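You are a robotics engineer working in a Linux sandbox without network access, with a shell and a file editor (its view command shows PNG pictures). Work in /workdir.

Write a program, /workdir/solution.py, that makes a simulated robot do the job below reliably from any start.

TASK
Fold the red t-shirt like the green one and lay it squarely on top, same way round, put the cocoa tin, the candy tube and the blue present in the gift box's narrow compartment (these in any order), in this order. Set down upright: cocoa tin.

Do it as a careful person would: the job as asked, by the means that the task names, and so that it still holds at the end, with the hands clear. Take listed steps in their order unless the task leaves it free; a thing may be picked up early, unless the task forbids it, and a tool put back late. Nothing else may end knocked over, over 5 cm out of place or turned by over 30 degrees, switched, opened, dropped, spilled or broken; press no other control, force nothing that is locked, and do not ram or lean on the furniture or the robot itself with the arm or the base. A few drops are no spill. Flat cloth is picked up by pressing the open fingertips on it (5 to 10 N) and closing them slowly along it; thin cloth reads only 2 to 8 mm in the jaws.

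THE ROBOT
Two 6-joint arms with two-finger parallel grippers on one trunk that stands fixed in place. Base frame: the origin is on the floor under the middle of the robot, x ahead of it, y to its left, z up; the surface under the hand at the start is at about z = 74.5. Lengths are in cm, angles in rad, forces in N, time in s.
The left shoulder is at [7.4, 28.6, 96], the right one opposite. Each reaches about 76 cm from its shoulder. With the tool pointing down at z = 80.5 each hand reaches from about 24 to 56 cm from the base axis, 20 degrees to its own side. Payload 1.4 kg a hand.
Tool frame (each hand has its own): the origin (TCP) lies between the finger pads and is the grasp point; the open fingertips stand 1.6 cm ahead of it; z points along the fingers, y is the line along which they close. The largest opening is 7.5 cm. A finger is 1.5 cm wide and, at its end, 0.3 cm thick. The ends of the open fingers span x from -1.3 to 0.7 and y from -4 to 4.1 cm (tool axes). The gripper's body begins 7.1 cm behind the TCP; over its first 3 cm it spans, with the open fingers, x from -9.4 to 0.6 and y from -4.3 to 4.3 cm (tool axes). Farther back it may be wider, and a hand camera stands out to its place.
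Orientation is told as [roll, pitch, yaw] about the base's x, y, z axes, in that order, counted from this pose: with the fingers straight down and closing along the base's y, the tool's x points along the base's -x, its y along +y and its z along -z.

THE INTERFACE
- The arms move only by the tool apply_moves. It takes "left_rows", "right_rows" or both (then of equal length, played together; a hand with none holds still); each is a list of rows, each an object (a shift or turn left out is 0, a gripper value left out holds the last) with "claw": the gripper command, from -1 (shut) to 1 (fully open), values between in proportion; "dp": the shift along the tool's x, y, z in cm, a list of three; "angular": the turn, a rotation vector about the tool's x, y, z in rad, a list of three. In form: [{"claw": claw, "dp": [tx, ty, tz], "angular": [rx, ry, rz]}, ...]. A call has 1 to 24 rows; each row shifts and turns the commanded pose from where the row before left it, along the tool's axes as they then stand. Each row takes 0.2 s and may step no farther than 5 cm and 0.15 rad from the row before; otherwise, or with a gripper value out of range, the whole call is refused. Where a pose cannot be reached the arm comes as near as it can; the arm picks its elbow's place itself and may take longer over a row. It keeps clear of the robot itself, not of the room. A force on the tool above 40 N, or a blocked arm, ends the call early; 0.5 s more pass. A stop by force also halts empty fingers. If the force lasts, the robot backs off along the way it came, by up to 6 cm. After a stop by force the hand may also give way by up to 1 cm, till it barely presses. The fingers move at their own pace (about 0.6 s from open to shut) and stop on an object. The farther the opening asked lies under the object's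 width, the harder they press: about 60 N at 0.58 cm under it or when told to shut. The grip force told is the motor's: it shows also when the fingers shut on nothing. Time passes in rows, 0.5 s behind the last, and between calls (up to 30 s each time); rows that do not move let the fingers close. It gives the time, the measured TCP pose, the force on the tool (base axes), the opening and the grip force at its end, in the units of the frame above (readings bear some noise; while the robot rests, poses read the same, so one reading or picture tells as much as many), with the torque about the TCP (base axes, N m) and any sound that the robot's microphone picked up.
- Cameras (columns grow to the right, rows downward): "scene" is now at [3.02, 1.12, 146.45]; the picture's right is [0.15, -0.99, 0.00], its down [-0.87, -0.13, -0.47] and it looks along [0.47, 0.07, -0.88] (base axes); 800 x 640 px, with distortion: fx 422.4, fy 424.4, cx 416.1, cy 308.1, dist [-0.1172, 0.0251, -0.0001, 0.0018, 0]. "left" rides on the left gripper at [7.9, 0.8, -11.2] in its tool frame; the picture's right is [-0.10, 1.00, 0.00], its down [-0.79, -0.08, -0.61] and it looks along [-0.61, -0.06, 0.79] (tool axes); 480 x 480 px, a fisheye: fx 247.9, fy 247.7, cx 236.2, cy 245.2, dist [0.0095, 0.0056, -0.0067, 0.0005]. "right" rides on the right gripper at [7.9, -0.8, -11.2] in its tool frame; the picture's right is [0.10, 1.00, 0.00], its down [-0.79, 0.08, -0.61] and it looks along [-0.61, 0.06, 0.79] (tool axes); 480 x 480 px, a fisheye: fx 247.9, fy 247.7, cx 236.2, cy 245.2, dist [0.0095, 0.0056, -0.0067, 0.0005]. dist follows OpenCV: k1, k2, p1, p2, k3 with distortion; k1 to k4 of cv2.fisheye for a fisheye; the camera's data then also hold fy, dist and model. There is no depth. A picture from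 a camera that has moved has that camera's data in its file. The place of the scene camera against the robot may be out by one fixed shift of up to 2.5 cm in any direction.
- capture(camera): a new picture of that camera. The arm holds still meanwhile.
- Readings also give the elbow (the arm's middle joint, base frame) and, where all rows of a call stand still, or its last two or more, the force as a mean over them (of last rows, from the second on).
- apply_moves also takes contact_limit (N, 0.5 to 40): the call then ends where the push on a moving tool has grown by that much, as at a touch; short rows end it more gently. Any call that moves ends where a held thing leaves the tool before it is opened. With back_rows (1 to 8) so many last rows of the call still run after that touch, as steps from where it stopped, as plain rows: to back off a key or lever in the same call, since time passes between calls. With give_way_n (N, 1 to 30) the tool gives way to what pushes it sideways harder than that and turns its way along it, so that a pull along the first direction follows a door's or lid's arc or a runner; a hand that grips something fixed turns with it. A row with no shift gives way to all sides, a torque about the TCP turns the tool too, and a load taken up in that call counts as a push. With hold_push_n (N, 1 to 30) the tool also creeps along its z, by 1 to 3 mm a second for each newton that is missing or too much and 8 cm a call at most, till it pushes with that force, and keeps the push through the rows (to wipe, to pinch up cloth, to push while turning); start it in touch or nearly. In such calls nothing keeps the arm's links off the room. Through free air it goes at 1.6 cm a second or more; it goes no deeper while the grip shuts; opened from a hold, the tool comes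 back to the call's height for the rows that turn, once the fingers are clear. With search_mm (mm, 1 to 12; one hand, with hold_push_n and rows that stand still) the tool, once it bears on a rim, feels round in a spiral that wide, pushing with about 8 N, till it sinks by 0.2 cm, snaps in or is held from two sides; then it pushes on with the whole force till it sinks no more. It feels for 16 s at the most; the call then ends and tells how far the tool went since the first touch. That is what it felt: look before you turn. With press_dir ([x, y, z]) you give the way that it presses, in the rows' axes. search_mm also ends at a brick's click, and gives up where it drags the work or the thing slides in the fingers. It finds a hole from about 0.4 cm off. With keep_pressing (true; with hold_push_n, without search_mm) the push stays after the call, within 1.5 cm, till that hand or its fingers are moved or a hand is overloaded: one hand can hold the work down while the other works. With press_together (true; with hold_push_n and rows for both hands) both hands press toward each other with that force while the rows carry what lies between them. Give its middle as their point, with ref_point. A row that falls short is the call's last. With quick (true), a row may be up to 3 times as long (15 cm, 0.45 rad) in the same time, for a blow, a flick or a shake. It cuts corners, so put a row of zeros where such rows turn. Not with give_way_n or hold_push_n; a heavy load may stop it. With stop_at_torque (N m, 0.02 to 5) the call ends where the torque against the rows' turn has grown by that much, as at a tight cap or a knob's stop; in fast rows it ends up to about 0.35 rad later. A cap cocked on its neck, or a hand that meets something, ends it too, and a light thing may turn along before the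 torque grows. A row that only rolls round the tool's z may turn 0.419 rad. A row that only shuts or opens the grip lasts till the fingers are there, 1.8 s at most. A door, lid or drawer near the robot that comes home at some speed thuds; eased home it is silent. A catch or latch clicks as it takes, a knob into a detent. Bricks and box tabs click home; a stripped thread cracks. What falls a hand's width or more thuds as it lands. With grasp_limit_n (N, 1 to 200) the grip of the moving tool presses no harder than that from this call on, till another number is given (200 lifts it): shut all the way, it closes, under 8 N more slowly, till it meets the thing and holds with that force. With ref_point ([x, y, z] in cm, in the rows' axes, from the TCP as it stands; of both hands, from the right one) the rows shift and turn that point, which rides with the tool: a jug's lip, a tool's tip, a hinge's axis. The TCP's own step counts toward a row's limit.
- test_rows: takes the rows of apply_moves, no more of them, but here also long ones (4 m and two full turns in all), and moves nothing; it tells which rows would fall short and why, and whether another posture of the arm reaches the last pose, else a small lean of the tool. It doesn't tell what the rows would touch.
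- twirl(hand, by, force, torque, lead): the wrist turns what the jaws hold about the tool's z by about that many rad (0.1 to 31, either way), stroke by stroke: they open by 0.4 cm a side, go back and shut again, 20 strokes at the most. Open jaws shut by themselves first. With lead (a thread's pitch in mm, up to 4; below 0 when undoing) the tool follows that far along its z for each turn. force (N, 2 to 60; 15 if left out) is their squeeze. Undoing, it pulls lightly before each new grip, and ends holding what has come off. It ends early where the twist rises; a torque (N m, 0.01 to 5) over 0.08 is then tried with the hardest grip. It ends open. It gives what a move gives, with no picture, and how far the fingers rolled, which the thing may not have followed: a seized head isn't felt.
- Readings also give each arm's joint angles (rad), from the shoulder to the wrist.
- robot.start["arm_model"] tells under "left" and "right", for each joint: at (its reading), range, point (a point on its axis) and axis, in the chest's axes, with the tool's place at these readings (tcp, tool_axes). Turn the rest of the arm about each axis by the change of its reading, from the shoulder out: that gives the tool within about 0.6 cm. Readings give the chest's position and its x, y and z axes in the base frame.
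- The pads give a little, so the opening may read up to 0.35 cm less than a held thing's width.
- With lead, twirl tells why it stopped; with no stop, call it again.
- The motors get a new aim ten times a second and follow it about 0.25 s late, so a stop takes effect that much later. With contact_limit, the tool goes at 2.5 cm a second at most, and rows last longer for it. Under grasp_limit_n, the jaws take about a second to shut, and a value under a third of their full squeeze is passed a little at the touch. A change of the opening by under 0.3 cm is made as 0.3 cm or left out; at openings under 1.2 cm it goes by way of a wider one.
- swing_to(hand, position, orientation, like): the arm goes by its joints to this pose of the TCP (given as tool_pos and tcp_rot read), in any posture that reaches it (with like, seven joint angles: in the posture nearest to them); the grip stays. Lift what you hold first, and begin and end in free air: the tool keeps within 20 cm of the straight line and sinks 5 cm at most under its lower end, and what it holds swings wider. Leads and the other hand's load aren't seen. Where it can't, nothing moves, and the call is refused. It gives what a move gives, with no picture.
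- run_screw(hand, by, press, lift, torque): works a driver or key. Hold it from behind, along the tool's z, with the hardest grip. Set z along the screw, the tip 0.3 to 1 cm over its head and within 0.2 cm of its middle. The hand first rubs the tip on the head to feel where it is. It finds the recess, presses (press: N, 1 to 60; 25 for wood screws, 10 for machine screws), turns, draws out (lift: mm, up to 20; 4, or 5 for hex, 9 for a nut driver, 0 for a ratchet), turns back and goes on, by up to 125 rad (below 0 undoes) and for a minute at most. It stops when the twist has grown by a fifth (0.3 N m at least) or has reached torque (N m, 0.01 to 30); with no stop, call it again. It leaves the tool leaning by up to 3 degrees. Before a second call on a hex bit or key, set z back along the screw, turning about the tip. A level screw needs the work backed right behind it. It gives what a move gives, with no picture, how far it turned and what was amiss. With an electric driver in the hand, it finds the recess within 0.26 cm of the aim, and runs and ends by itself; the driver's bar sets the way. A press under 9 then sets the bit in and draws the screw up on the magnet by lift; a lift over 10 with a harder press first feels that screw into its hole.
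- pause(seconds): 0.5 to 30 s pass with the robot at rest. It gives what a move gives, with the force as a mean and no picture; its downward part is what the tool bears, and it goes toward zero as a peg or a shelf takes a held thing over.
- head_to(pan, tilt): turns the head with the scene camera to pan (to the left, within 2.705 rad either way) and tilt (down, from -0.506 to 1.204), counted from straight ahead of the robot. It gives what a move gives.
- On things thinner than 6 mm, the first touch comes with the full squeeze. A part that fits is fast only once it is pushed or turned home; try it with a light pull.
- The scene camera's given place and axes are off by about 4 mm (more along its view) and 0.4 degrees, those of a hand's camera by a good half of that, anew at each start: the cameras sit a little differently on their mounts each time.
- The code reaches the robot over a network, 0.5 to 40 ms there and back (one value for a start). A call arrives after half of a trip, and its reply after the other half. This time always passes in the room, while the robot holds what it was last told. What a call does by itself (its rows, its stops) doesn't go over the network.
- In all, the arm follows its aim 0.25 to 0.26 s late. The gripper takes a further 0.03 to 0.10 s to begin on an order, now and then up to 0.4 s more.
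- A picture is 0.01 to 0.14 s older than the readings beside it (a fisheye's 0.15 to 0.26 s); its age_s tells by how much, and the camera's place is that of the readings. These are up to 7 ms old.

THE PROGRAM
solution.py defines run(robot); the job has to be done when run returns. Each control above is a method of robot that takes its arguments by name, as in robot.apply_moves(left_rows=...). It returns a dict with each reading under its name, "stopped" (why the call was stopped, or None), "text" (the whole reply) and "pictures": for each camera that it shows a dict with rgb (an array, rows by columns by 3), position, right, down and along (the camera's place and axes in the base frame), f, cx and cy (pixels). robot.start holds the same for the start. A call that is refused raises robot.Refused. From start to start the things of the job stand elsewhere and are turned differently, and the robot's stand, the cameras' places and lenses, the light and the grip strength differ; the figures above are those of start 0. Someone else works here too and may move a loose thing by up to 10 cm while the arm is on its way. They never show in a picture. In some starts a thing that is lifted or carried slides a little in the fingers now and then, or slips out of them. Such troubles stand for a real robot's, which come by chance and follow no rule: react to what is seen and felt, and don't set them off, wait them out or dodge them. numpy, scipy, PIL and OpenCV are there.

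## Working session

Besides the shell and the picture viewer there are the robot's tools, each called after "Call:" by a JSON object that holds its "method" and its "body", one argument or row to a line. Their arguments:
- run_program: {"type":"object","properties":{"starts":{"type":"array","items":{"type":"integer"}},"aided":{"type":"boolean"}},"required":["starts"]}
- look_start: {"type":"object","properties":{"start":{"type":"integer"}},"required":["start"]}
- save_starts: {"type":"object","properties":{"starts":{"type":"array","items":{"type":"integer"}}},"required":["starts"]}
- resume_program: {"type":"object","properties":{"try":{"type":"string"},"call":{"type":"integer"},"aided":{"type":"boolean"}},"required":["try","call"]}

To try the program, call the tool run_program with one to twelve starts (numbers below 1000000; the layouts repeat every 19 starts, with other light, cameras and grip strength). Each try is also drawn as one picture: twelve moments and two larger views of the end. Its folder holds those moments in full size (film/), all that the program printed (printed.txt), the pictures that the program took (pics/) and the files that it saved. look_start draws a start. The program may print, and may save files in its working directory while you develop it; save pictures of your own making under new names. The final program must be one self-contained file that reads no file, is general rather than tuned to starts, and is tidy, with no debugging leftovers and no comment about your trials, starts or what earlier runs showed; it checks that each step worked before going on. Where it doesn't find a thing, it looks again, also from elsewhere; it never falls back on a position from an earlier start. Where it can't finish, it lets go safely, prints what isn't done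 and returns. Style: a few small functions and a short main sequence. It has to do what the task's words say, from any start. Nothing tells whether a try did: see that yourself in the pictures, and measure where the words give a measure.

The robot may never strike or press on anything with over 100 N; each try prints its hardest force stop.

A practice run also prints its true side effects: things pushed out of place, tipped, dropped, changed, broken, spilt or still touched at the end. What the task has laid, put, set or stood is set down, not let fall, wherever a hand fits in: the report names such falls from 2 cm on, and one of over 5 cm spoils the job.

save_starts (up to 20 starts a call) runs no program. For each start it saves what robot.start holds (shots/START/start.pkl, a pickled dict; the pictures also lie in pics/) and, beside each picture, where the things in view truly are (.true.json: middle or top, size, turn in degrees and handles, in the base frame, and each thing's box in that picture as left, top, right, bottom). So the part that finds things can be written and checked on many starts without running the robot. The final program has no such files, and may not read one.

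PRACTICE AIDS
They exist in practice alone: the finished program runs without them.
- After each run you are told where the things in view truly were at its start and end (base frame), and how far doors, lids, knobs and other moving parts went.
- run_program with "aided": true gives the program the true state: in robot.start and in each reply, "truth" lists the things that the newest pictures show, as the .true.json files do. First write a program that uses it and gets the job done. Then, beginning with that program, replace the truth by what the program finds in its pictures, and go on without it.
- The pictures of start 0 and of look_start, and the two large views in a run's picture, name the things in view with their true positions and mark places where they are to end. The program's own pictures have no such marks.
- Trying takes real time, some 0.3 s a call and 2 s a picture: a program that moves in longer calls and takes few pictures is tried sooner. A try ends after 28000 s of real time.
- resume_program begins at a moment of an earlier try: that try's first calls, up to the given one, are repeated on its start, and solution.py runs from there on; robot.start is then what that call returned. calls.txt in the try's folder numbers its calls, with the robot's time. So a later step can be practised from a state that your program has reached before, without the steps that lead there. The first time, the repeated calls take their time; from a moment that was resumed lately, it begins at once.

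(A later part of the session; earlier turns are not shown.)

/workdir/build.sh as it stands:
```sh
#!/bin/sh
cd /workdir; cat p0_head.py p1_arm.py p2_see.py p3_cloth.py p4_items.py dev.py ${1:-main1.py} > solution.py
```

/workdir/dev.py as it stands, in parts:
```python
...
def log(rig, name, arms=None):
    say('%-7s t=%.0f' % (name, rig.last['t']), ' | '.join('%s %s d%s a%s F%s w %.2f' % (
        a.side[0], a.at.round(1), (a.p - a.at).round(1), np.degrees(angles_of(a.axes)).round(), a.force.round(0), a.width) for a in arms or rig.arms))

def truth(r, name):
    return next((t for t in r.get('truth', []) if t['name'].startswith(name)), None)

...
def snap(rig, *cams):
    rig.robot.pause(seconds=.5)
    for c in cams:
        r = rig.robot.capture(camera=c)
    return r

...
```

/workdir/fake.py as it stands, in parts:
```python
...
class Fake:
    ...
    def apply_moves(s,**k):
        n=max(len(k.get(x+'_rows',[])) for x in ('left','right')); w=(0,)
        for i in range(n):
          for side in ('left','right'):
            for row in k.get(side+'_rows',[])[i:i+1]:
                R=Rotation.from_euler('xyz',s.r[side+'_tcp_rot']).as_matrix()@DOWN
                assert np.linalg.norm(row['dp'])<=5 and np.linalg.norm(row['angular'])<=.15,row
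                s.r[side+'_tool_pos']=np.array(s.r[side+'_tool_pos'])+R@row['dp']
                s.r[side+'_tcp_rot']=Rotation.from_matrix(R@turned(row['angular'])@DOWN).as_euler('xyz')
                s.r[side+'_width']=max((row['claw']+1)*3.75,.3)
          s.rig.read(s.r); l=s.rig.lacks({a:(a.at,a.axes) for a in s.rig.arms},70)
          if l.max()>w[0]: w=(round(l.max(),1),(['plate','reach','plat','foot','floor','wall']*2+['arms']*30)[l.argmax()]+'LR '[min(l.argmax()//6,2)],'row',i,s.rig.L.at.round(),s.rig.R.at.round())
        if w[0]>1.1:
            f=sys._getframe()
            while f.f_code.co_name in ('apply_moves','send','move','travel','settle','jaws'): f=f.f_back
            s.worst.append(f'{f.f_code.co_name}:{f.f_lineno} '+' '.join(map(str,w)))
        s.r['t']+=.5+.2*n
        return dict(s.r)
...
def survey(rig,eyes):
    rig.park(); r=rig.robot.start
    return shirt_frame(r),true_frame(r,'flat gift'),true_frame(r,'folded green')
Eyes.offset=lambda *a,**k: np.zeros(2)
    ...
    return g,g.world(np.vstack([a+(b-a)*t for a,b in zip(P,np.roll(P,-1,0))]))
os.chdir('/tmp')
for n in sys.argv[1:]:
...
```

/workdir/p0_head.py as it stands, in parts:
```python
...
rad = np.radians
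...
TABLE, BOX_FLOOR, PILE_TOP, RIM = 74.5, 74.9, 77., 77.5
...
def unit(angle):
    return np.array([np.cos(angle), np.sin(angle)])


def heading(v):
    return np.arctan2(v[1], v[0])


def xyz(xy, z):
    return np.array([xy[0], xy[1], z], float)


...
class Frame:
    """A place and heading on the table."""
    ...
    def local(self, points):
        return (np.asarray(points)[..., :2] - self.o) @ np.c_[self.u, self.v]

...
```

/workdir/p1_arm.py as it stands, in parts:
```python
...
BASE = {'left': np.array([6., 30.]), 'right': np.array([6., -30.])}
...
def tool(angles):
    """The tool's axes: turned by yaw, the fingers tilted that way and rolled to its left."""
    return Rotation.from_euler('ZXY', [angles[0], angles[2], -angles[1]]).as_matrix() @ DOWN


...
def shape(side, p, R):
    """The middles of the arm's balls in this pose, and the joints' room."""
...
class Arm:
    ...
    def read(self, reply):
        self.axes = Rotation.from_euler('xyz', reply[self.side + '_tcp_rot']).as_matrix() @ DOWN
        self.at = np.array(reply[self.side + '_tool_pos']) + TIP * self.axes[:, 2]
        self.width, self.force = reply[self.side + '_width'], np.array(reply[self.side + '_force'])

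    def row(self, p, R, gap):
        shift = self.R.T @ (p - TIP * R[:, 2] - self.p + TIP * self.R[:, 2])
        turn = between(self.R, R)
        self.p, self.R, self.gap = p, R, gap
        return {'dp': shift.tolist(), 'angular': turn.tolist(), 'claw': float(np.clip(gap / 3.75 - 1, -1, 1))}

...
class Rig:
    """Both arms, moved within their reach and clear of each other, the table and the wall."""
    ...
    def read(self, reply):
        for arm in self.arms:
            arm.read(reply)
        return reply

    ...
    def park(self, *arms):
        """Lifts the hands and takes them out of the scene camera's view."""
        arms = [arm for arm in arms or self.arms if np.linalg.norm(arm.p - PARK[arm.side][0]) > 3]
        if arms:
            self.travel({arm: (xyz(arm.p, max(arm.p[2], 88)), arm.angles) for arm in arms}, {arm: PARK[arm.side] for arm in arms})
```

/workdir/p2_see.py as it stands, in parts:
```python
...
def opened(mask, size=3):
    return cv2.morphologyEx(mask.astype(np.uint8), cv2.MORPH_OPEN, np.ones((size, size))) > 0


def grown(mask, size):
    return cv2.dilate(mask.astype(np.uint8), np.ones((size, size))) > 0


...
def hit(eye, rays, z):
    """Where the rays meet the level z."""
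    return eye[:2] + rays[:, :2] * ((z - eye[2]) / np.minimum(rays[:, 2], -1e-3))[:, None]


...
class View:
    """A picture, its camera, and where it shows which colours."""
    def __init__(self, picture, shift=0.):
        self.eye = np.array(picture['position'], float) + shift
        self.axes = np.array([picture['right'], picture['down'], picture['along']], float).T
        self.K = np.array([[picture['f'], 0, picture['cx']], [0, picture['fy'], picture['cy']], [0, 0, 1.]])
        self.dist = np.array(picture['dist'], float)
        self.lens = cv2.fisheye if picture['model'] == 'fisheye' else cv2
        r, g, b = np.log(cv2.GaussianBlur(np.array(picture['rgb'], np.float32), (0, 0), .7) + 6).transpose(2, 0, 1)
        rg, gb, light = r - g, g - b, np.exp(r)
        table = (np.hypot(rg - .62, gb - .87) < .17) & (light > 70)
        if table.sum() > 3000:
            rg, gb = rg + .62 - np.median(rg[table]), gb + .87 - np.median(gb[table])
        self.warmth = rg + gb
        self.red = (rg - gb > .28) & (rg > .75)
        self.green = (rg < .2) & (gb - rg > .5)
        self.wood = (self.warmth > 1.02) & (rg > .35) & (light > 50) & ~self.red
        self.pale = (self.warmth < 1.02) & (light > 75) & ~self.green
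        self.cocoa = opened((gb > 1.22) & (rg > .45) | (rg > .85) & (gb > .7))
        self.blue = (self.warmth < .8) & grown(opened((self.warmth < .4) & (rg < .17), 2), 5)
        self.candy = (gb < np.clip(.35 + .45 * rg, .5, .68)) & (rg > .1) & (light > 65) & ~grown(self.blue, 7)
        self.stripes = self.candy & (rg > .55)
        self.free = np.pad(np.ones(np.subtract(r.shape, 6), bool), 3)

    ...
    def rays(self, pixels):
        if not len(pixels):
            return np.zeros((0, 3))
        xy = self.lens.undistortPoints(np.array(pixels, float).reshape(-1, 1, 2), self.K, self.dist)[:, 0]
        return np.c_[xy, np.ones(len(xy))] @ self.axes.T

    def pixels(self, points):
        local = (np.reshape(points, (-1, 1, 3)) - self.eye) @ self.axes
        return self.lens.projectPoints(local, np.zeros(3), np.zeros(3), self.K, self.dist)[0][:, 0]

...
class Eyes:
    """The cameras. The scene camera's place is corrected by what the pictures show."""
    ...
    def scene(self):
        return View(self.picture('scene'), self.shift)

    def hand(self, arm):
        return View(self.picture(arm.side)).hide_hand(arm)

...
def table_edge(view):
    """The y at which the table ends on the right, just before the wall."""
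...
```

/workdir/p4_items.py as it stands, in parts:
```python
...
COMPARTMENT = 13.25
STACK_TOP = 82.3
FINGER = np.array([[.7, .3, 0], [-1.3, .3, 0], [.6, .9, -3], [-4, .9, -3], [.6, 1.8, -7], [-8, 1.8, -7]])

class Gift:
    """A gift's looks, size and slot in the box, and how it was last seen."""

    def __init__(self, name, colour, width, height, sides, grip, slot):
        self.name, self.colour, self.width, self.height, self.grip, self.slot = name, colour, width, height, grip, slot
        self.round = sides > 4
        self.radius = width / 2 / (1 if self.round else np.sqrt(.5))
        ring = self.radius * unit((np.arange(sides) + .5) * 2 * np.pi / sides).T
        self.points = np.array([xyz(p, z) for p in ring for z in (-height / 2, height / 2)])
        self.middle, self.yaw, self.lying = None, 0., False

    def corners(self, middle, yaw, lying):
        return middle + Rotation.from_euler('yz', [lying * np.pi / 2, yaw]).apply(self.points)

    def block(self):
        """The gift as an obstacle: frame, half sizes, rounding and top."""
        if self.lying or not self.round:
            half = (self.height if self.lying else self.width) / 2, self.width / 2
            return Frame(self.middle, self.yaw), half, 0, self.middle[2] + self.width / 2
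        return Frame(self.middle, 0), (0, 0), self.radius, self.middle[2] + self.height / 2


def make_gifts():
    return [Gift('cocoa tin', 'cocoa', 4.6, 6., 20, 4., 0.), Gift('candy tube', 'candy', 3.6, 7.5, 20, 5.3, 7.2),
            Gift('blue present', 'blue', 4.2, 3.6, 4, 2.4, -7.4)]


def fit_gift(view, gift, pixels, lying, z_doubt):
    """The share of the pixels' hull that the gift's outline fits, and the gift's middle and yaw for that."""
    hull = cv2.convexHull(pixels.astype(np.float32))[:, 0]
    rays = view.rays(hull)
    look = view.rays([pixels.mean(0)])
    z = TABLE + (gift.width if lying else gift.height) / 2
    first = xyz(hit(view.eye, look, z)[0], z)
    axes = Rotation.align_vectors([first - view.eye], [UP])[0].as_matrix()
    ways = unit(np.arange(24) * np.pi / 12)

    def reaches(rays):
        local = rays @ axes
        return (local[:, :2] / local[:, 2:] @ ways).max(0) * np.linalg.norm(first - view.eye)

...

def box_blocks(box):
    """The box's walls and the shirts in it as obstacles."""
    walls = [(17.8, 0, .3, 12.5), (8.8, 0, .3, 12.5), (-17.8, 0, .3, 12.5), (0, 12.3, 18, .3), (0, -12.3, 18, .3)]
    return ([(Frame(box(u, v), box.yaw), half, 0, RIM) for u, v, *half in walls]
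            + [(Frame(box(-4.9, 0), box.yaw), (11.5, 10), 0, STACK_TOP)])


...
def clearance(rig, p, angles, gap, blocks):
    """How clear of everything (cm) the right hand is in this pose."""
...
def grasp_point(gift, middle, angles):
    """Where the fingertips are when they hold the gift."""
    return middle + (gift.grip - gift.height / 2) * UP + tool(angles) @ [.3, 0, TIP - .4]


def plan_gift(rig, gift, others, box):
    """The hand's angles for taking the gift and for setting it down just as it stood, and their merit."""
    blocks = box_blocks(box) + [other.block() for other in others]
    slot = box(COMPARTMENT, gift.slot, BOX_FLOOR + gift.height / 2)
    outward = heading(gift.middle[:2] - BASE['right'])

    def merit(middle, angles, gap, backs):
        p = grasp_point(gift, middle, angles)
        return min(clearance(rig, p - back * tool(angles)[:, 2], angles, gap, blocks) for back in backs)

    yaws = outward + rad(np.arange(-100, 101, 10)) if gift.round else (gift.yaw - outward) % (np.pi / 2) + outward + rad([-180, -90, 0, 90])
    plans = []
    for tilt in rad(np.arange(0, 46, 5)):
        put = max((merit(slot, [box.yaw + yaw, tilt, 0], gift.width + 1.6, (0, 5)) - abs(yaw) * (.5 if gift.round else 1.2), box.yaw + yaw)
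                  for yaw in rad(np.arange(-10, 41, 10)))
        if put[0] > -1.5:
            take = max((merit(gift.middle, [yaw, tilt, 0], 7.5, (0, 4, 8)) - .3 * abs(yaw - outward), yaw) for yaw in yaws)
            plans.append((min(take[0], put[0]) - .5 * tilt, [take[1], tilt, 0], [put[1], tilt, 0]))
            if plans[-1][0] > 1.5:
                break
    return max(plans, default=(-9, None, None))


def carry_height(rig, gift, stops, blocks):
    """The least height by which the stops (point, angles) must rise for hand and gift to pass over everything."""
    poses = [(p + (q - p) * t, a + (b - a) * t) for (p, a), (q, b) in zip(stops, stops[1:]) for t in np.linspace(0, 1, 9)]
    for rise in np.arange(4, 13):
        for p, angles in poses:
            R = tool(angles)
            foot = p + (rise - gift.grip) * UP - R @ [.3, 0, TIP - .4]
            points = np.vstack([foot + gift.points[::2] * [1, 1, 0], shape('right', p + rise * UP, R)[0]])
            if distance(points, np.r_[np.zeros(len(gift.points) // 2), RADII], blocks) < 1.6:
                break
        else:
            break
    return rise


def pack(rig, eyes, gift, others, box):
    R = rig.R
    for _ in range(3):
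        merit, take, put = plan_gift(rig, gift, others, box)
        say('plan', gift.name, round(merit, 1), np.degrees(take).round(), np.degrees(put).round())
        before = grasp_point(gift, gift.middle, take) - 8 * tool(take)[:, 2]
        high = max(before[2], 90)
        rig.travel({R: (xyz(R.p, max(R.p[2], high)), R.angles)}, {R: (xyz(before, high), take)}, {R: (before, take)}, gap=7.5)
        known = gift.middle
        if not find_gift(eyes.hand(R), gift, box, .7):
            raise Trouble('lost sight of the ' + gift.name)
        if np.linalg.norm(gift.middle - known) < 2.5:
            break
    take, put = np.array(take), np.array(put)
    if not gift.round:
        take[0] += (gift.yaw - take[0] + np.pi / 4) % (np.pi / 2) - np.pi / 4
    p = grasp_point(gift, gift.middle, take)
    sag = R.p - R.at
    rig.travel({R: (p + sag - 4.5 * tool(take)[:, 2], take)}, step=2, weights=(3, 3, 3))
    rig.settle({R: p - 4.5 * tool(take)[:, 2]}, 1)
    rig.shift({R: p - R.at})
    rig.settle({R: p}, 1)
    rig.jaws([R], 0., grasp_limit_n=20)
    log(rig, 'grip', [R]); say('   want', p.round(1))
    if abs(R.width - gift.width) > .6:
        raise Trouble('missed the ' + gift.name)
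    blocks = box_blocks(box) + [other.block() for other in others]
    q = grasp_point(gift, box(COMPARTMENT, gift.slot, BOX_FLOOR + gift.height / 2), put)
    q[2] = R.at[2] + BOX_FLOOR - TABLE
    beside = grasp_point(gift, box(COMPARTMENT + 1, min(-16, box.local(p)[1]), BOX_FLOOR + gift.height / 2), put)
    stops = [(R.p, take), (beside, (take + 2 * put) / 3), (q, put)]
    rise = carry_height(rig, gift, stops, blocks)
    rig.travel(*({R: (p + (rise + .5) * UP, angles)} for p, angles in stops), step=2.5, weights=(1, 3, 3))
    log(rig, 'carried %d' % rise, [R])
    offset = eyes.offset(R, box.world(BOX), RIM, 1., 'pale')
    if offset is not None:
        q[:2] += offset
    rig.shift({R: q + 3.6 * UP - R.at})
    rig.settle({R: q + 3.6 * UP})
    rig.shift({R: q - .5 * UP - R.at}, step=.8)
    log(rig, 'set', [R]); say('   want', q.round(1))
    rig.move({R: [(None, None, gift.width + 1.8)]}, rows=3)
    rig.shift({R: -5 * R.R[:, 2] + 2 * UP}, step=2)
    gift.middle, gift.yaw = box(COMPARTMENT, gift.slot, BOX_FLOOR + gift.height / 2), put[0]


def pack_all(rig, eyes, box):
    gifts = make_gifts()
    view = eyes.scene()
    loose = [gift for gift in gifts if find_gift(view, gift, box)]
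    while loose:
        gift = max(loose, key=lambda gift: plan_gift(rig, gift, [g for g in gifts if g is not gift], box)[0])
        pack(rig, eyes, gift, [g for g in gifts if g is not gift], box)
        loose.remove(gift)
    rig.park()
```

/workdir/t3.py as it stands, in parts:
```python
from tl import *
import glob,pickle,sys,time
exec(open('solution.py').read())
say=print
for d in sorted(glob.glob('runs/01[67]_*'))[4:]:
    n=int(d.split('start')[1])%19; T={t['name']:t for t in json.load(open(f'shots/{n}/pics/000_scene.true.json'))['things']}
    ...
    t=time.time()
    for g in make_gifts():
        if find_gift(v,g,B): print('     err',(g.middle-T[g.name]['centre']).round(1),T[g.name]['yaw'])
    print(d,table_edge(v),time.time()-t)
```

View /workdir/v/gifts.png

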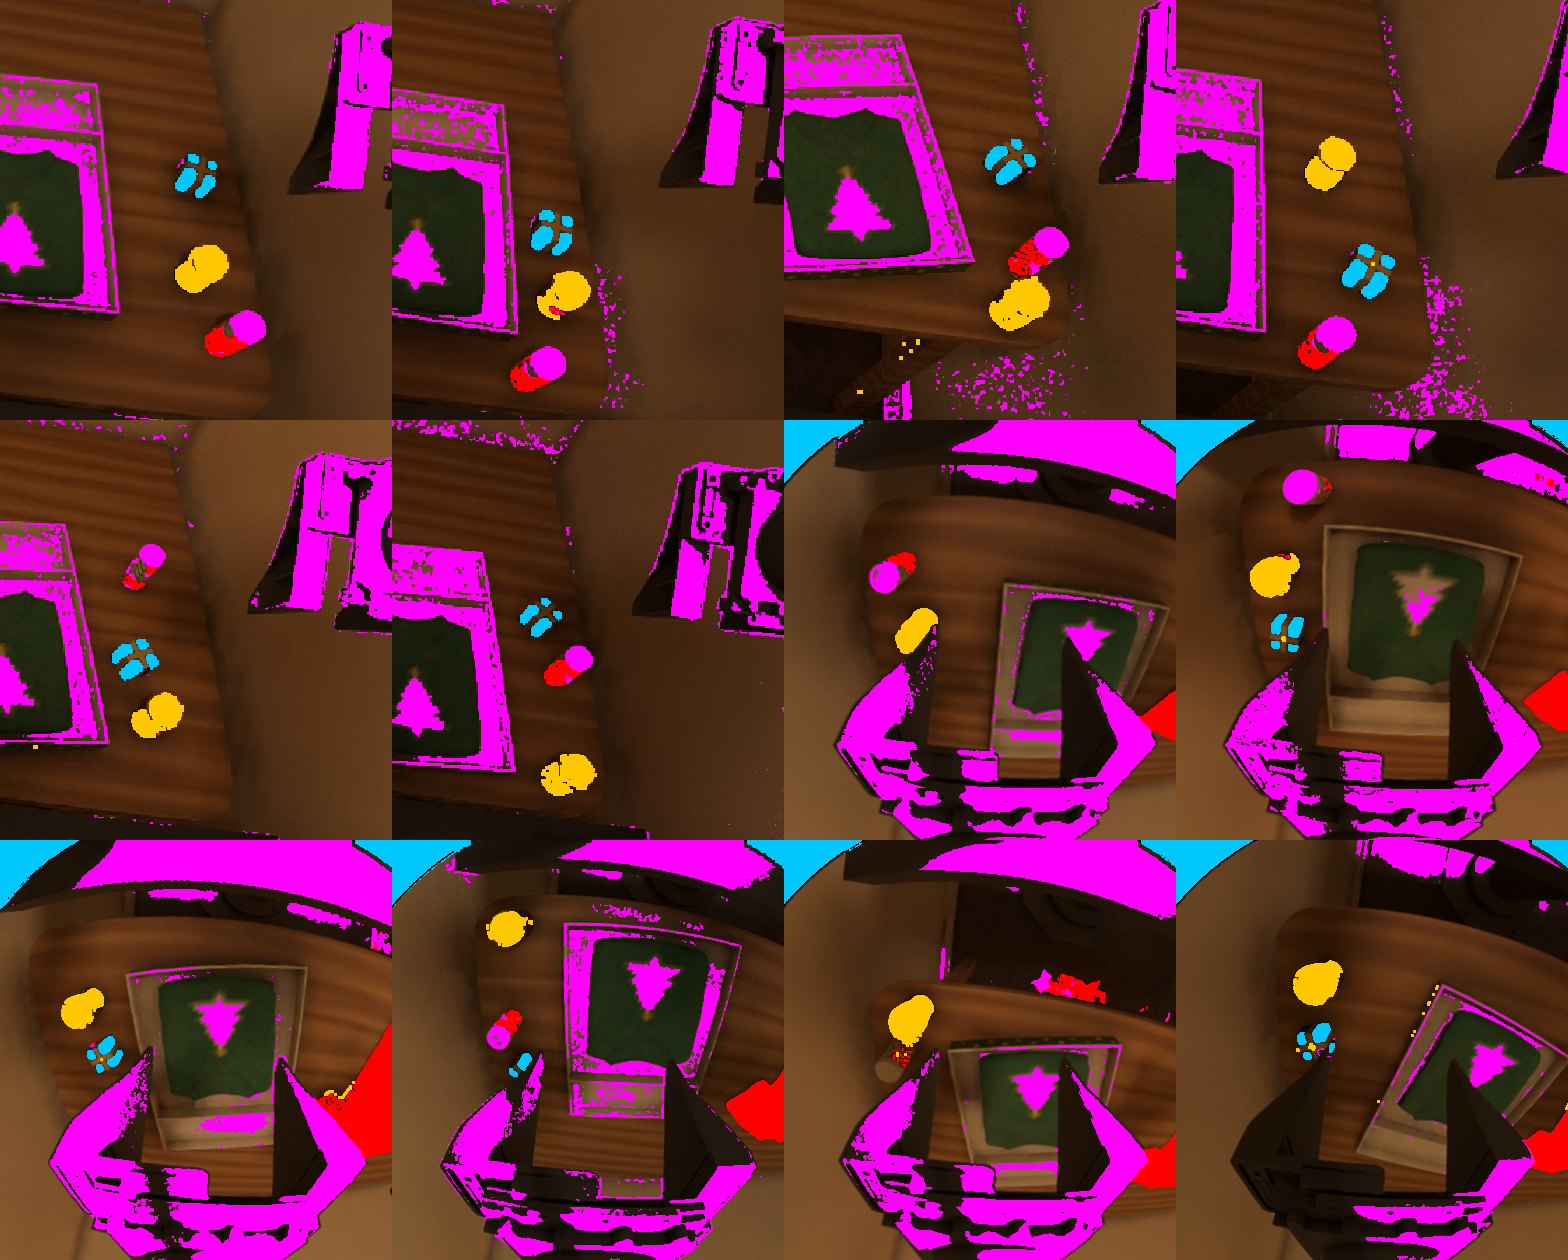

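```bash
cd /workdir; python3 - <<'E'
s=open('p2_see.py').read()
a=s.index("        self.cocoa = opened("); b=s.index("        self.free = np.pad")
s=s[:a]+'''        self.bare = np.hypot(rg - .65, gb - .9) < .2
        self.gold = (gb > 1.22) & (rg > .45)
        self.brown = (rg > .86) & (gb > .7) & ~self.gold
        self.blue = (self.warmth < .8) & grown(opened((self.warmth < .4) & (rg < .17), 2), 5)
        self.white = (self.warmth < .9) & (light > 90) & ~self.green
        self.stripes = (rg - gb > .03) & (rg > .5) & (gb < .8) & (light > 65)
'''+s[b:]
open('p2_see.py','w').write(s)

s=open('p4_items.py').read()
a=s.index("class Gift:"); b=s.index("def box_blocks")
s=s[:a]+'''class Gift:
    """A gift's size, grip height, slot in the box and colours (body, top), and how it was last seen."""

    def __init__(self, name, width, height, sides, grip, slot, colours):
        self.name, self.width, self.height, self.grip, self.slot, self.colours = name, width, height, grip, slot, colours
        self.round = sides > 4
        self.radius = width / 2 / (1 if self.round else np.sqrt(.5))
        self.ring = self.radius * unit((np.arange(sides) + .5) * 2 * np.pi / sides).T
        self.middle, self.yaw, self.lying = None, 0., False

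    def rings(self, middle, yaw, lying):
        """The rims of its foot, of its lid's lower edge and of its top."""
        points = [xyz(p, z) for z in (-self.height / 2, self.height / 2 - .9, self.height / 2) for p in self.ring]
        return middle + Rotation.from_euler('yz', [lying * np.pi / 2, yaw]).apply(points)

    def block(self):
        """The gift as an obstacle: frame, half sizes, rounding and top."""
        if self.lying or not self.round:
            half = (self.height if self.lying else self.width) / 2, self.width / 2
            return Frame(self.middle, self.yaw), half, 0, self.middle[2] + self.width / 2
        return Frame(self.middle, 0), (0, 0), self.radius, self.middle[2] + self.height / 2


def make_gifts():
    return [Gift('cocoa tin', 4.6, 6., 16, 4., 0., ('brown', 'gold')),
            Gift('candy tube', 3.6, 7.5, 16, 5.3, 7.2, ('stripes', 'white')),
            Gift('blue present', 4.2, 3.6, 4, 2.4, -7.4, ('blue', 'blue'))]


def cover(view, votes, rings):
    """The sum of the votes (body, top) under a gift's outline in the picture, and the outline's area."""
    foot, neck, top = view.pixels(rings).reshape(3, -1, 2)
    every = np.vstack([foot, top])
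    (x0, y0), (x1, y1) = np.clip([every.min(0), every.max(0) + 2], 0, view.free.shape[::-1]).astype(int)
    if x1 <= x0 or y1 <= y0:
        return 0, 1
    parts = [(1, np.vstack([foot, neck])), (2, np.vstack([neck, top]))]
    lid, axis = rings[-len(top):].mean(0), rings[-1] - rings[len(top) - 1]
    labels = np.zeros((y1 - y0, x1 - x0), np.uint8)
    for label, points in parts if (view.eye - lid) @ axis > 0 else parts[::-1]:
        cv2.fillConvexPoly(labels, cv2.convexHull((16 * (points - [x0, y0])).astype(np.int32)), label, shift=4)
    return sum(vote[y0:y1, x0:x1][labels == k + 1].sum() for k, vote in enumerate(votes)), max(np.count_nonzero(labels), 1)


def climb(score, first, steps):
    """The best score near the first values, and its values."""
    x = np.array(first, float)
    best = score(x)
    for scale in (1, .5, .25, .12):
        for _ in range(6):
            before = best
            for step in scale * np.vstack([steps, -steps]):
                if (value := score(x + step)) > best:
                    x, best = x + step, value
            if best == before:
                break
    return best, x


def find_gift(view, gift, z_doubt=.2):
    """Looks for the gift in the picture and notes how it stands. Tells whether it is there."""
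    cloth = grown(opened(view.red, 9), 7)
    body, top = (getattr(view, colour) & view.free & ~cloth for colour in gift.colours)
    other = view.free & (view.bare | cloth | view.gold & ~top)
    votes = [own * 1. - (other & ~own) for own in (body, top)]
    seeds = opened(body | top if 'gold' in gift.colours else body, 2)
    n, labels, stats, centres = cv2.connectedComponentsWithStats(grown(seeds, 7 if view.lens is cv2 else 13).astype(np.uint8))
    fits = []
    for k in 1 + np.argsort(-stats[1:, 4])[:8]:
        spot = hit(view.eye, view.rays([centres[k]]), TABLE + 2.5)[0]
        sight = xyz(spot, TABLE + 2.5) - view.eye
        area = (gift.width * view.K[0, 0] / np.linalg.norm(sight)) ** 2
        if not (15 < spot[0] < 85 and -58 < spot[1] < 30 and .1 < np.count_nonzero(seeds[labels == k]) / area < 4):
            continue
        steps = np.array([[1, 0, 0, 0], [0, 1, 0, 0], [*sight / np.linalg.norm(sight), 0], [0, 0, 0, .4]])
        poses = [(False, 0)] + [(True, yaw) for yaw in range(0, 360, 90)] if gift.round else [(False, 0), (False, 45)]
        for lying, yaw in poses:
            z = TABLE + (gift.width if lying else gift.height) / 2

            def score(x):
                return cover(view, votes, gift.rings(x[:3], x[3], lying))[0] / area - .03 * ((x[2] - z) / z_doubt) ** 2 - .06 * lying

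            value, x = climb(score, [*spot, z, rad(yaw)], steps[:3 if gift.round and not lying else 4])
            fits.append((value, np.divide(*cover(view, votes, gift.rings(x[:3], x[3], lying))), x[:3], x[3], lying))
    fits.sort(key=lambda fit: -fit[0])
    say('find', gift.name, *['%.2f %.2f %s %d %d;' % (a, q, b.round(1), np.degrees(c), d) for a, q, b, c, d in fits[:2]])
    if not fits or fits[0][1] < .2:
        return False
    gift.middle, gift.yaw, gift.lying = fits[0][2:]
    return True


'''+s[b:]
s=s.replace("points = np.vstack([foot + gift.points[::2] * [1, 1, 0], shape","points = np.vstack([[foot + xyz(r, 0) for r in gift.ring], shape").replace("np.zeros(len(gift.points) // 2)","np.zeros(len(gift.ring))")
s=s.replace("find_gift(eyes.hand(R), gift, box, .7)","find_gift(eyes.hand(R), gift, .7)").replace("find_gift(view, gift, box)","find_gift(view, gift)")
open('p4_items.py','w').write(s)
E
./build.sh; sed -i 's/find_gift(v,g,B)/find_gift(v,g)/' t3.py; python3 t3.py
```

```text
find cocoa tin 1.40 0.67 [ 37.6 -37.6  77.5] 0 0; 0.33 0.18 [ 37.7 -38.1  76.8] -45 1;
     err [0.4 0.  0. ] -13.0
find candy tube 2.37 0.78 [ 29.  -40.3  78.2] 0 0; 0.97 0.32 [ 29.6 -41.6  76.2] 301 1;
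     err [ 0.3 -0.1  0. ] 169.0
find blue present 0.79 0.37 [ 52.6 -39.6  76.3] 73 0; 0.79 0.37 [ 52.5 -39.6  76.3] -17 0;
     err [0.3 0.  0. ] -17.0
runs/017_start0 -46.75 0.20333218574523926
find cocoa tin 1.25 0.62 [ 33.7 -35.5  77.5] 0 0; 0.52 0.27 [ 36.  -39.5  76.8] 111 1;
     err [ 0.1 -0.1  0. ] -82.0
find candy tube 1.91 0.76 [ 23.6 -31.2  78.2] 0 0; 0.29 0.11 [ 23.6 -31.3  76.3] 304 1;
     err [ 0.2 -0.3  0. ] -173.0
find blue present 0.97 0.47 [ 43.3 -35.8  76.3] 79 0; 0.97 0.47 [ 43.3 -35.8  76.3] -8 0;
     err [ 0.2 -0.3  0. ] 79.0
runs/017_start1 -41.75 0.33745813369750977
find cocoa tin 1.42 0.68 [ 33.5 -38.7  77.5] 0 0; 0.55 0.28 [ 37.  -40.7  76.8] 165 1;
     err [ 0.4 -0.2  0. ] 88.0
find candy tube 2.07 0.70 [ 39.8 -41.2  78.2] 0 0; 1.00 0.35 [ 40.8 -42.3  76.3] 310 1;
     err [0.3 0.  0. ] 111.0
find blue present 0.95 0.46 [ 54.1 -40.7  76.3] 33 0; 0.95 0.46 [ 54.  -40.7  76.3] 34 0;
     err [ 0.4 -0.1  0. ] 122.0
runs/017_start12 -47.0 0.28589296340942383
find cocoa tin 1.31 0.70 [ 51.5 -30.2  77.5] 0 0; 0.46 0.27 [ 51.8 -30.5  76.8] -34 1;
     err [ 0.2 -0.1  0. ] 14.0
find candy tube 1.79 0.78 [ 27.6 -27.8  78.2] 0 0; 0.22 0.10 [ 28.  -28.2  76.3] 310 1;
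     err [ 0.1 -0.2  0. ] -157.0
find blue present 1.04 0.53 [ 37.9 -34.3  76.3] 62 0; 1.03 0.53 [ 37.8 -34.2  76.3] -28 0;
     err [ 0.2 -0.2  0. ] -26.0
runs/017_start3 -42.0 0.2036914825439453
find cocoa tin 1.44 0.71 [ 32.  -35.2  77.5] 0 0; 0.34 0.18 [ 32.4 -35.5  76.8] -51 1;
     err [-0. -0.  0.] -40.0
find candy tube 1.24 0.44 [ 55.7 -35.7  78.2] 0 0; 0.49 0.20 [ 57.5 -36.9  76.3] -34 1;
     err [ 0. -0. -0.] 23.0
find blue present 1.01 0.51 [ 40.8 -33.6  76.3] 25 0; 1.00 0.50 [ 40.6 -33.5  76.3] 24 0;
     err [ 0.1 -0.1  0. ] 26.0
runs/017_start4 -47.0 0.2177131175994873
find cocoa tin 1.73 0.77 [ 23.7 -39.3  77.5] 0 0; 0.47 0.22 [ 23.8 -39.4  76.8] 292 1;
     err [-0.3  0.   0. ] 88.0
find candy tube 2.40 0.82 [ 39.3 -40.9  78.2] 0 0; 1.28 0.44 [ 40.3 -42.   76.3] 310 1;
     err [-0.4  0.   0. ] 132.0
find blue present 0.75 0.39 [ 48.5 -38.8  76.3] 45 0; 0.74 0.37 [ 48.5 -38.8  76.3] 39 0;
     err [-0.4  0.1  0. ] -140.0
runs/017_start7 -47.0 0.19236278533935547
```

```bash
cd /workdir
cat > main2.py <<'E'


def run(robot):
    rig = Rig(robot)
    eyes = Eyes(rig)
    say('true', *[(t['name'], t['centre'], t['yaw']) for t in robot.start.get('truth', []) if t['name'][:3] in ('coc', 'can', 'blu')])
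    try:
        shirt, box, pile = survey(rig, eyes)
        pack_all(rig, eyes, box)
        eyes.scene()
    except Trouble as e:
        log(rig, 'TROUBLE'); say(e); snap(rig, 'scene', 'right')
E
python3 - <<'E'
s=open('/workdir/fake.py').read()
s=s.replace("os.chdir('/tmp')","""def find_gift(view,gift,z=0):
    t=truth(f.start,gift.name); gift.middle,gift.yaw=np.array(t['centre']),rad(t['yaw']); f.held=gift.width; return True
Eyes.hand=Eyes.scene=lambda *a: None
os.chdir('/tmp')""")
s=s.replace("max((row['claw']+1)*3.75,.3)","max((row['claw']+1)*3.75,getattr(s,'held',.3))")
s=s.replace("    rig.park(); r=rig.robot.start\n","    rig.park(); r=rig.robot.start; rig.wall=rig.robot.rig.wall=table_edge(View(r['pictures']['scene']))-1\n")
open('/workdir/fake.py','w').write(s)
E
./build.sh main2.py; rm -f /tmp/log.txt; time python3 fake.py $(seq 0 18) | cut -c1-120; grep -E "^plan|TROUBLE|carried" /tmp/log.txt | cut -c1-60 | paste - - - - - - | sed 's/plan//g; s/t=[^\t]*//g; s/  */ /g'
```

```text
Traceback (most recent call last):
  File "/workdir/fake.py", line 42, in <module>
    f=Fake(int(n)); run(f); print(n,'t=%.0f'%f.r['t'],*f.worst,sep='\n   ',flush=True)
                    ~~~^^^
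  File "<string>", line 894, in run
  File "/workdir/fake.py", line 31, in survey
    rig.park(); r=rig.robot.start; rig.wall=rig.robot.rig.wall=table_edge(View(r['pictures']['scene']))-1
    ~~~~~~~~^^
  File "<string>", line 273, in park
  File "<string>", line 250, in travel
  File "<string>", line 234, in move
  File "<string>", line 213, in send
  File "/workdir/fake.py", line 19, in apply_moves
    s.r[side+'_width']=max((row['claw']+1)*3.75,getattr(s,'held',.3))
                       ~~~^^^^^^^^^^^^^^^^^^^^^^^^^^^^^^^^^^^^^^^^^^^
TypeError: '>' not supported between instances of 'function' and 'float'

real	0m0.563s
user	0m0.671s
sys	0m0.089s
```

```bash
cd /workdir; sed -i "s/getattr(s,'held',.3)/s.__dict__.get('held',.3)/" fake.py; rm -f /tmp/log.txt; time timeout 550 python3 fake.py $(seq 0 18) | cut -c1-120; grep -E "^plan|TROUBLE|carried" /tmp/log.txt | cut -c1-60 | paste - - - - - - | sed 's/plan//g; s/t=[^\t]*//g; s/  */ /g'
```

```text
0
   t=55
1
   t=53
2
   t=53
3
   t=54
4
   t=51
5
   t=53
6
   t=54
7
   t=55
8
   t=56
9
   t=53
10
   t=50
11
   t=53
12
   t=57
13
   t=53
 cocoa tin 1.8 [-14. 25. 0.] [ 1. 25. 0.]	carried 6 	 blue present 1.7 [-17. 20. 0.] [ 1. 20. 0.]	carried 5 	 candy tube 1.6 [-54. 30. 0.] [ 1. 30. 0.]	carried 8 
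 cocoa tin 1.8 [-11. 20. 0.] [-2. 20. 0.]	carried 6 	 blue present 1.6 [-11. 15. 0.] [-2. 15. 0.]	carried 5 	 candy tube 1.4 [77. 25. 0.] [-2. 25. 0.]	carried 8 
 blue present 1.7 [ 7. 20. 0.] [-2. 20. 0.]	carried 5 	 candy tube 1.6 [15. 30. 0.] [-2. 30. 0.]	carried 6 	 cocoa tin 1.5 [-75. 25. 0.] [-2. 25. 0.]	carried 6 
 cocoa tin 1.8 [-0. 25. 0.] [-1. 25. 0.]	carried 5 	 blue present 1.7 [-26. 20. 0.] [-1. 20. 0.]	carried 5 	 candy tube 1.2 [-64. 30. 0.] [39. 30. 0.]	carried 8 
 cocoa tin 1.9 [-11. 15. 0.] [ 7. 15. 0.]	carried 9 	 candy tube 1.8 [-7. 20. 0.] [ 7. 20. 0.]	carried 8 	 blue present 1.7 [26. 15. 0.] [ 7. 15. 0.]	carried 5 
 cocoa tin 1.8 [-13. 20. 0.] [-10. 20. 0.]	carried 5 	 blue present 1.8 [ 4. 10. 0.] [-10. 10. 0.]	carried 5 	 candy tube 1.4 [81. 25. 0.] [ 0. 25. 0.]	carried 8 
 candy tube 1.8 [-4. 20. 0.] [-5. 20. 0.]	carried 5 	 cocoa tin -1.7 [-83. 40. 0.] [-5. 40. 0.]	carried 6 	 blue present -5.3 [-109. 40. 0.] [15. 40. 0.]	carried 5 
 cocoa tin 1.7 [13. 5. 0.] [3. 5. 0.]	carried 9 	 candy tube 1.4 [-78. 30. 0.] [ 3. 30. 0.]	carried 8 	 blue present 0.2 [-50. 25. 0.] [ 3. 25. 0.]	carried 5 
 cocoa tin 1.8 [-14. 25. 0.] [17. 25. 0.]	carried 5 	 candy tube 1.5 [-63. 30. 0.] [17. 30. 0.]	carried 8 	 blue present 0.8 [11. 25. 0.] [17. 25. 0.]	carried 5 
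 blue present 1.0 [-47. 25. 0.] [15. 25. 0.]	carried 9 	 cocoa tin 0.9 [-26. 30. 0.] [15. 30. 0.]	carried 9 	 candy tube -0.5 [-3. 40. 0.] [ 5. 40. 0.]	carried 8 
 candy tube 1.9 [ 3. 10. 0.] [ 1. 10. 0.]	carried 5 	 blue present 1.9 [-18. 0. 0.] [1. 0. 0.]	carried 5 	 cocoa tin 1.8 [32. 0. 0.] [1. 0. 0.]	carried 6 
 candy tube 1.7 [ 1. 25. 0.] [-7. 25. 0.]	carried 6 	 cocoa tin 1.5 [-73. 15. 0.] [-7. 15. 0.]	carried 6 	 blue present 0.4 [-22. 35. 0.] [13. 35. 0.]	carried 5 
 candy tube 0.0 [-88. 35. 0.] [11. 35. 0.]	carried 6 	 cocoa tin -0.3 [-57. 35. 0.] [11. 35. 0.]	carried 5 	 blue present -2.5 [-58. 35. 0.] [31. 35. 0.]	carried 5 
 cocoa tin 1.7 [31. 20. 0.] [ 9. 20. 0.]	carried 9 	 candy tube 1.5 [ 7. 30. 0.] [ 9. 30. 0.]	carried 8 	 blue present 1.5 [69. 15. 0.] [-1. 15. 0.]	carried 5 
 cocoa tin -1.7 [-6. 40. 0.] [ 7. 40. 0.]	carried 5 	 blue present -4.2 [-34. 40. 0.] [27. 40. 0.]	carried 5 		AttributeError: 'NoneType' object has no attribute 'degrees'

The above exception was the direct cause of the following exception:

Traceback (most recent call last):
  File "/workdir/fake.py", line 42, in <module>
    f=Fake(int(n)); run(f); print(n,'t=%.0f'%f.r['t'],*f.worst,sep='\n   ',flush=True)
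                    ~~~^^^
  File "<string>", line 895, in run
  File "<string>", line 844, in pack_all
  File "<string>", line 796, in pack
TypeError: loop of ufunc does not support argument 0 of type NoneType which has no callable degrees method

real	0m57.359s
user	0m57.267s
sys	0m0.249s
```

```bash
cd /workdir; python3 - <<'E'
s=open('p4_items.py').read()
s=s.replace('''    """A gift's size, grip height, slot in the box and colours (body, top), and how it was last seen."""

    def __init__(self, name, width, height, sides, grip, slot, colours):
        self.name, self.width, self.height, self.grip, self.slot, self.colours = name, width, height, grip, slot, colours
''','''    """A gift's size, its slot in the box, its colours (body, top), and how it was last seen."""

    def __init__(self, name, width, height, sides, slot, colours):
        self.name, self.width, self.height, self.slot, self.colours = name, width, height, slot, colours
        self.grip = .77 * height
        self.steady = .5 * np.arctan2(width, height)
''')
s=s.replace("4.6, 6., 16, 4., 0.,","4.6, 6., 16, -.7,").replace("3.6, 7.5, 16, 5.3, 7.2,","3.6, 7.5, 16, 6.1,").replace("4.2, 3.6, 4, 2.4, -7.4,","4.2, 3.6, 4, -7.6,")
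s=s.replace("STACK_TOP = 82.3","STACK_TOP = 81.8")
a=s.index("def plan_gift"); b=s.index("def carry_height")
s=s[:a]+'''def plan_gift(rig, gift, others, box):
    """The best way to move the gift: its merit, the hand's angles to take and to put it, and its spot in the box."""
    blocks = box_blocks(box) + [other.block() for other in others]
    outward = heading(gift.middle[:2] - BASE['right'])
    yaws = outward + rad(np.arange(-100, 101, 10)) if gift.round else (gift.yaw - outward) % (np.pi / 2) + outward + rad([-180, -90, 0, 90])

    def merit(middle, angles, gap, backs):
        p = grasp_point(gift, middle, angles)
        return min(clearance(rig, p - back * tool(angles)[:, 2], angles, gap, blocks) for back in backs)

    takes, puts = [], []
    for tilt in rad(np.arange(0, 46, 5)):
        takes += [(merit(gift.middle, [yaw, tilt, 0], 7.5, (0, 4, 8)) - .3 * abs(yaw - outward), np.array([yaw, tilt, 0])) for yaw in yaws]
        puts += [(merit(box(u, gift.slot, BOX_FLOOR + gift.height / 2), angles, gift.width + 1.6, (0, 5)) - abs(yaw) - .6 * (COMPARTMENT - u), angles, u)
                 for u in (COMPARTMENT, COMPARTMENT - .9) for yaw in rad([-10, 0, 10, 20, 30]) for angles in [np.array([box.yaw + yaw, tilt, 0])]]
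    return max(((min(a, b) + .2 * max(a, b) - .5 * put[1] - .7 * (put[1] - take[1]) / gift.steady, take, put, u)
                for a, take in takes for b, put, u in puts if 0 <= put[1] - take[1] <= gift.steady), key=lambda plan: plan[0])


'''+s[b:]
s=s.replace("merit, take, put = plan_gift","merit, take, put, u = plan_gift").replace("np.degrees(take).round(), np.degrees(put).round())","np.degrees(take[:2]).round(), np.degrees(put[:2]).round(), u)")
s=s.replace("    take, put = np.array(take), np.array(put)\n","")
s=s.replace('''    q = grasp_point(gift, box(COMPARTMENT, gift.slot, BOX_FLOOR + gift.height / 2), put)
    q[2] = R.at[2] + BOX_FLOOR - TABLE
    beside = grasp_point(gift, box(COMPARTMENT + 1, min(-16, box.local(p)[1]), BOX_FLOOR + gift.height / 2), put)
''','''    tip = put[1] - take[1]
    slot = box(u, gift.slot, R.at[2] - p[2] + gift.middle[2] + BOX_FLOOR - TABLE + gift.width / 2 * np.sin(tip) - gift.height / 2 * (1 - np.cos(tip)))
    q = slot + tool(put) @ tool(take).T @ (p - gift.middle)
    beside = q + xyz(box.u + box.v * (min(-16, box.local(p)[1]) - gift.slot), 0)
''')
s=s.replace("gift.middle, gift.yaw = box(COMPARTMENT, gift.slot,","gift.middle, gift.yaw = box(u, gift.slot,")
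open('p4_items.py','w').write(s)
E
./build.sh main2.py; rm -f /tmp/log.txt; time timeout 550 python3 fake.py $(seq 0 18) | cut -c1-120|grep -v t=|tr '\n' ' '; grep -E "^plan|TROUBLE|carried" /tmp/log.txt | cut -c1-60 | paste - - - - - - | sed 's/plan//g; s/t=[^\t]*//g; s/  */ /g;s/\.\([] ]\)/\1/g;s/carried/c/g;s/cocoa //;s/candy //;s/blue //' | cat -n
```

```text
0 1 2 3 4 5 6 7 8 9 10 11 12 13 14 15 16 17 18      1	 tin 2.2 [-14 25] [ 1 25] 13.25	c 6 	 tube 2.0 [-54 30] [ 1 30] 13.25	c 8 	 present 1.9 [-17 25] [ 1 25] 13.25	c 5 
     2	 tin 2.2 [-11 20] [-2 20] 13.25	c 6 	 present 1.8 [-11 15] [-2 15] 13.25	c 5 	 tube 1.8 [77 25] [-2 25] 13.25	c 8 
     3	 tube 2.1 [-5 30] [-2 30] 13.25	c 5 	 present 1.9 [ 7 20] [-2 20] 13.25	c 5 	 tin 1.8 [-75 25] [-2 25] 13.25	c 6 
     4	 tin 2.2 [-0 25] [-1 25] 13.25	c 5 	 present 1.8 [-26 20] [-1 20] 13.25	c 5 	 tube 1.7 [-64 35] [-1 35] 13.25	c 8 
     5	 tin 2.3 [-11 15] [ 7 15] 13.25	c 9 	 tube 2.2 [-7 20] [ 7 20] 13.25	c 8 	 present 1.8 [26 25] [ 7 25] 13.25	c 5 
     6	 tin 2.2 [-13 20] [-10 20] 13.25	c 5 	 present 1.8 [ 4 25] [-10 25] 13.25	c 5 	 tube 1.8 [81 25] [-10 25] 13.25	c 8 
     7	 tube 2.2 [-4 20] [-5 20] 13.25	c 5 	 tin -0.6 [-93 40] [-5 40] 13.25	c 6 	 present -5.7 [-109 40] [15 40] 13.25	c 5 
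     8	 tin 2.1 [13 5] [3 5] 13.25	c 9 	 tube 1.8 [-78 30] [ 3 30] 13.25	c 8 	 present 1.5 [-50 25] [ 3 25] 13.25	c 5 
     9	 tin 2.2 [-14 25] [17 25] 13.25	c 5 	 tube 1.9 [-63 30] [17 30] 13.25	c 8 	 present 1.8 [11 25] [17 25] 13.25	c 5 
    10	 tin 2.0 [-16 30] [ 5 30] 13.25	c 9 	 present 1.7 [-47 25] [-5 25] 13.25	c 9 	 tube 0.9 [-3 35] [15 35] 12.35	c 8 
    11	 tube 2.3 [ 3 10] [ 1 10] 13.25	c 5 	 tin 2.2 [-48 0] [11 0] 13.25	c 6 	 present 1.8 [-18 25] [ 1 25] 13.25	c 5 
    12	 tube 2.1 [-19 25] [-7 25] 13.25	c 6 	 tin 2.1 [17 15] [ 3 15] 13.25	c 6 	 present 0.9 [-22 40] [13 40] 13.25	c 5 
    13	 tin 1.2 [-57 35] [11 35] 13.25	c 10 	 tube 0.6 [-78 40] [11 40] 13.25	c 8 	 present -2.1 [-58 35] [31 35] 13.25	c 5 
    14	 tube 2.1 [ 7 30] [-1 30] 13.25	c 6 	 tin 2.0 [-29 20] [-1 20] 13.25	c 6 	 present 1.8 [-21 15] [-1 15] 13.25	c 5 
    15	 present 0.5 [-34 25] [27 40] 13.25	c 7 	 tin -0.2 [-6 40] [ 7 40] 13.25	c 6 	 tube -0.5 [63 45] [ 7 45] 13.25	c 9 
    16	 tin 2.2 [-3 25] [ 1 25] 13.25	c 5 	 tube 2.1 [-6 30] [ 1 30] 13.25	c 8 	 present 1.6 [-49 20] [ 1 20] 13.25	c 5 
    17	 tin 2.1 [-27 30] [-14 30] 13.25	c 9 	 present 1.8 [17 25] [-14 25] 13.25	c 9 	 tube 1.6 [-17 35] [-4 35] 13.25	c 8 
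    18	 tin 2.2 [-0 20] [-2 20] 13.25	c 9 	 tube 2.1 [-1 30] [-2 30] 13.25	c 8 	 present 1.8 [-25 15] [-2 15] 13.25	c 5 
    19	 present -0.6 [-81 30] [26 40] 13.25	c 4 	 tin -2.7 [-93 40] [ 6 40] 13.25	c 9 	 tube -8.4 [-94 45] [ 6 45] 13.25	c 8 
real	2m12.217s
user	2m12.132s
sys	0m0.220s
```

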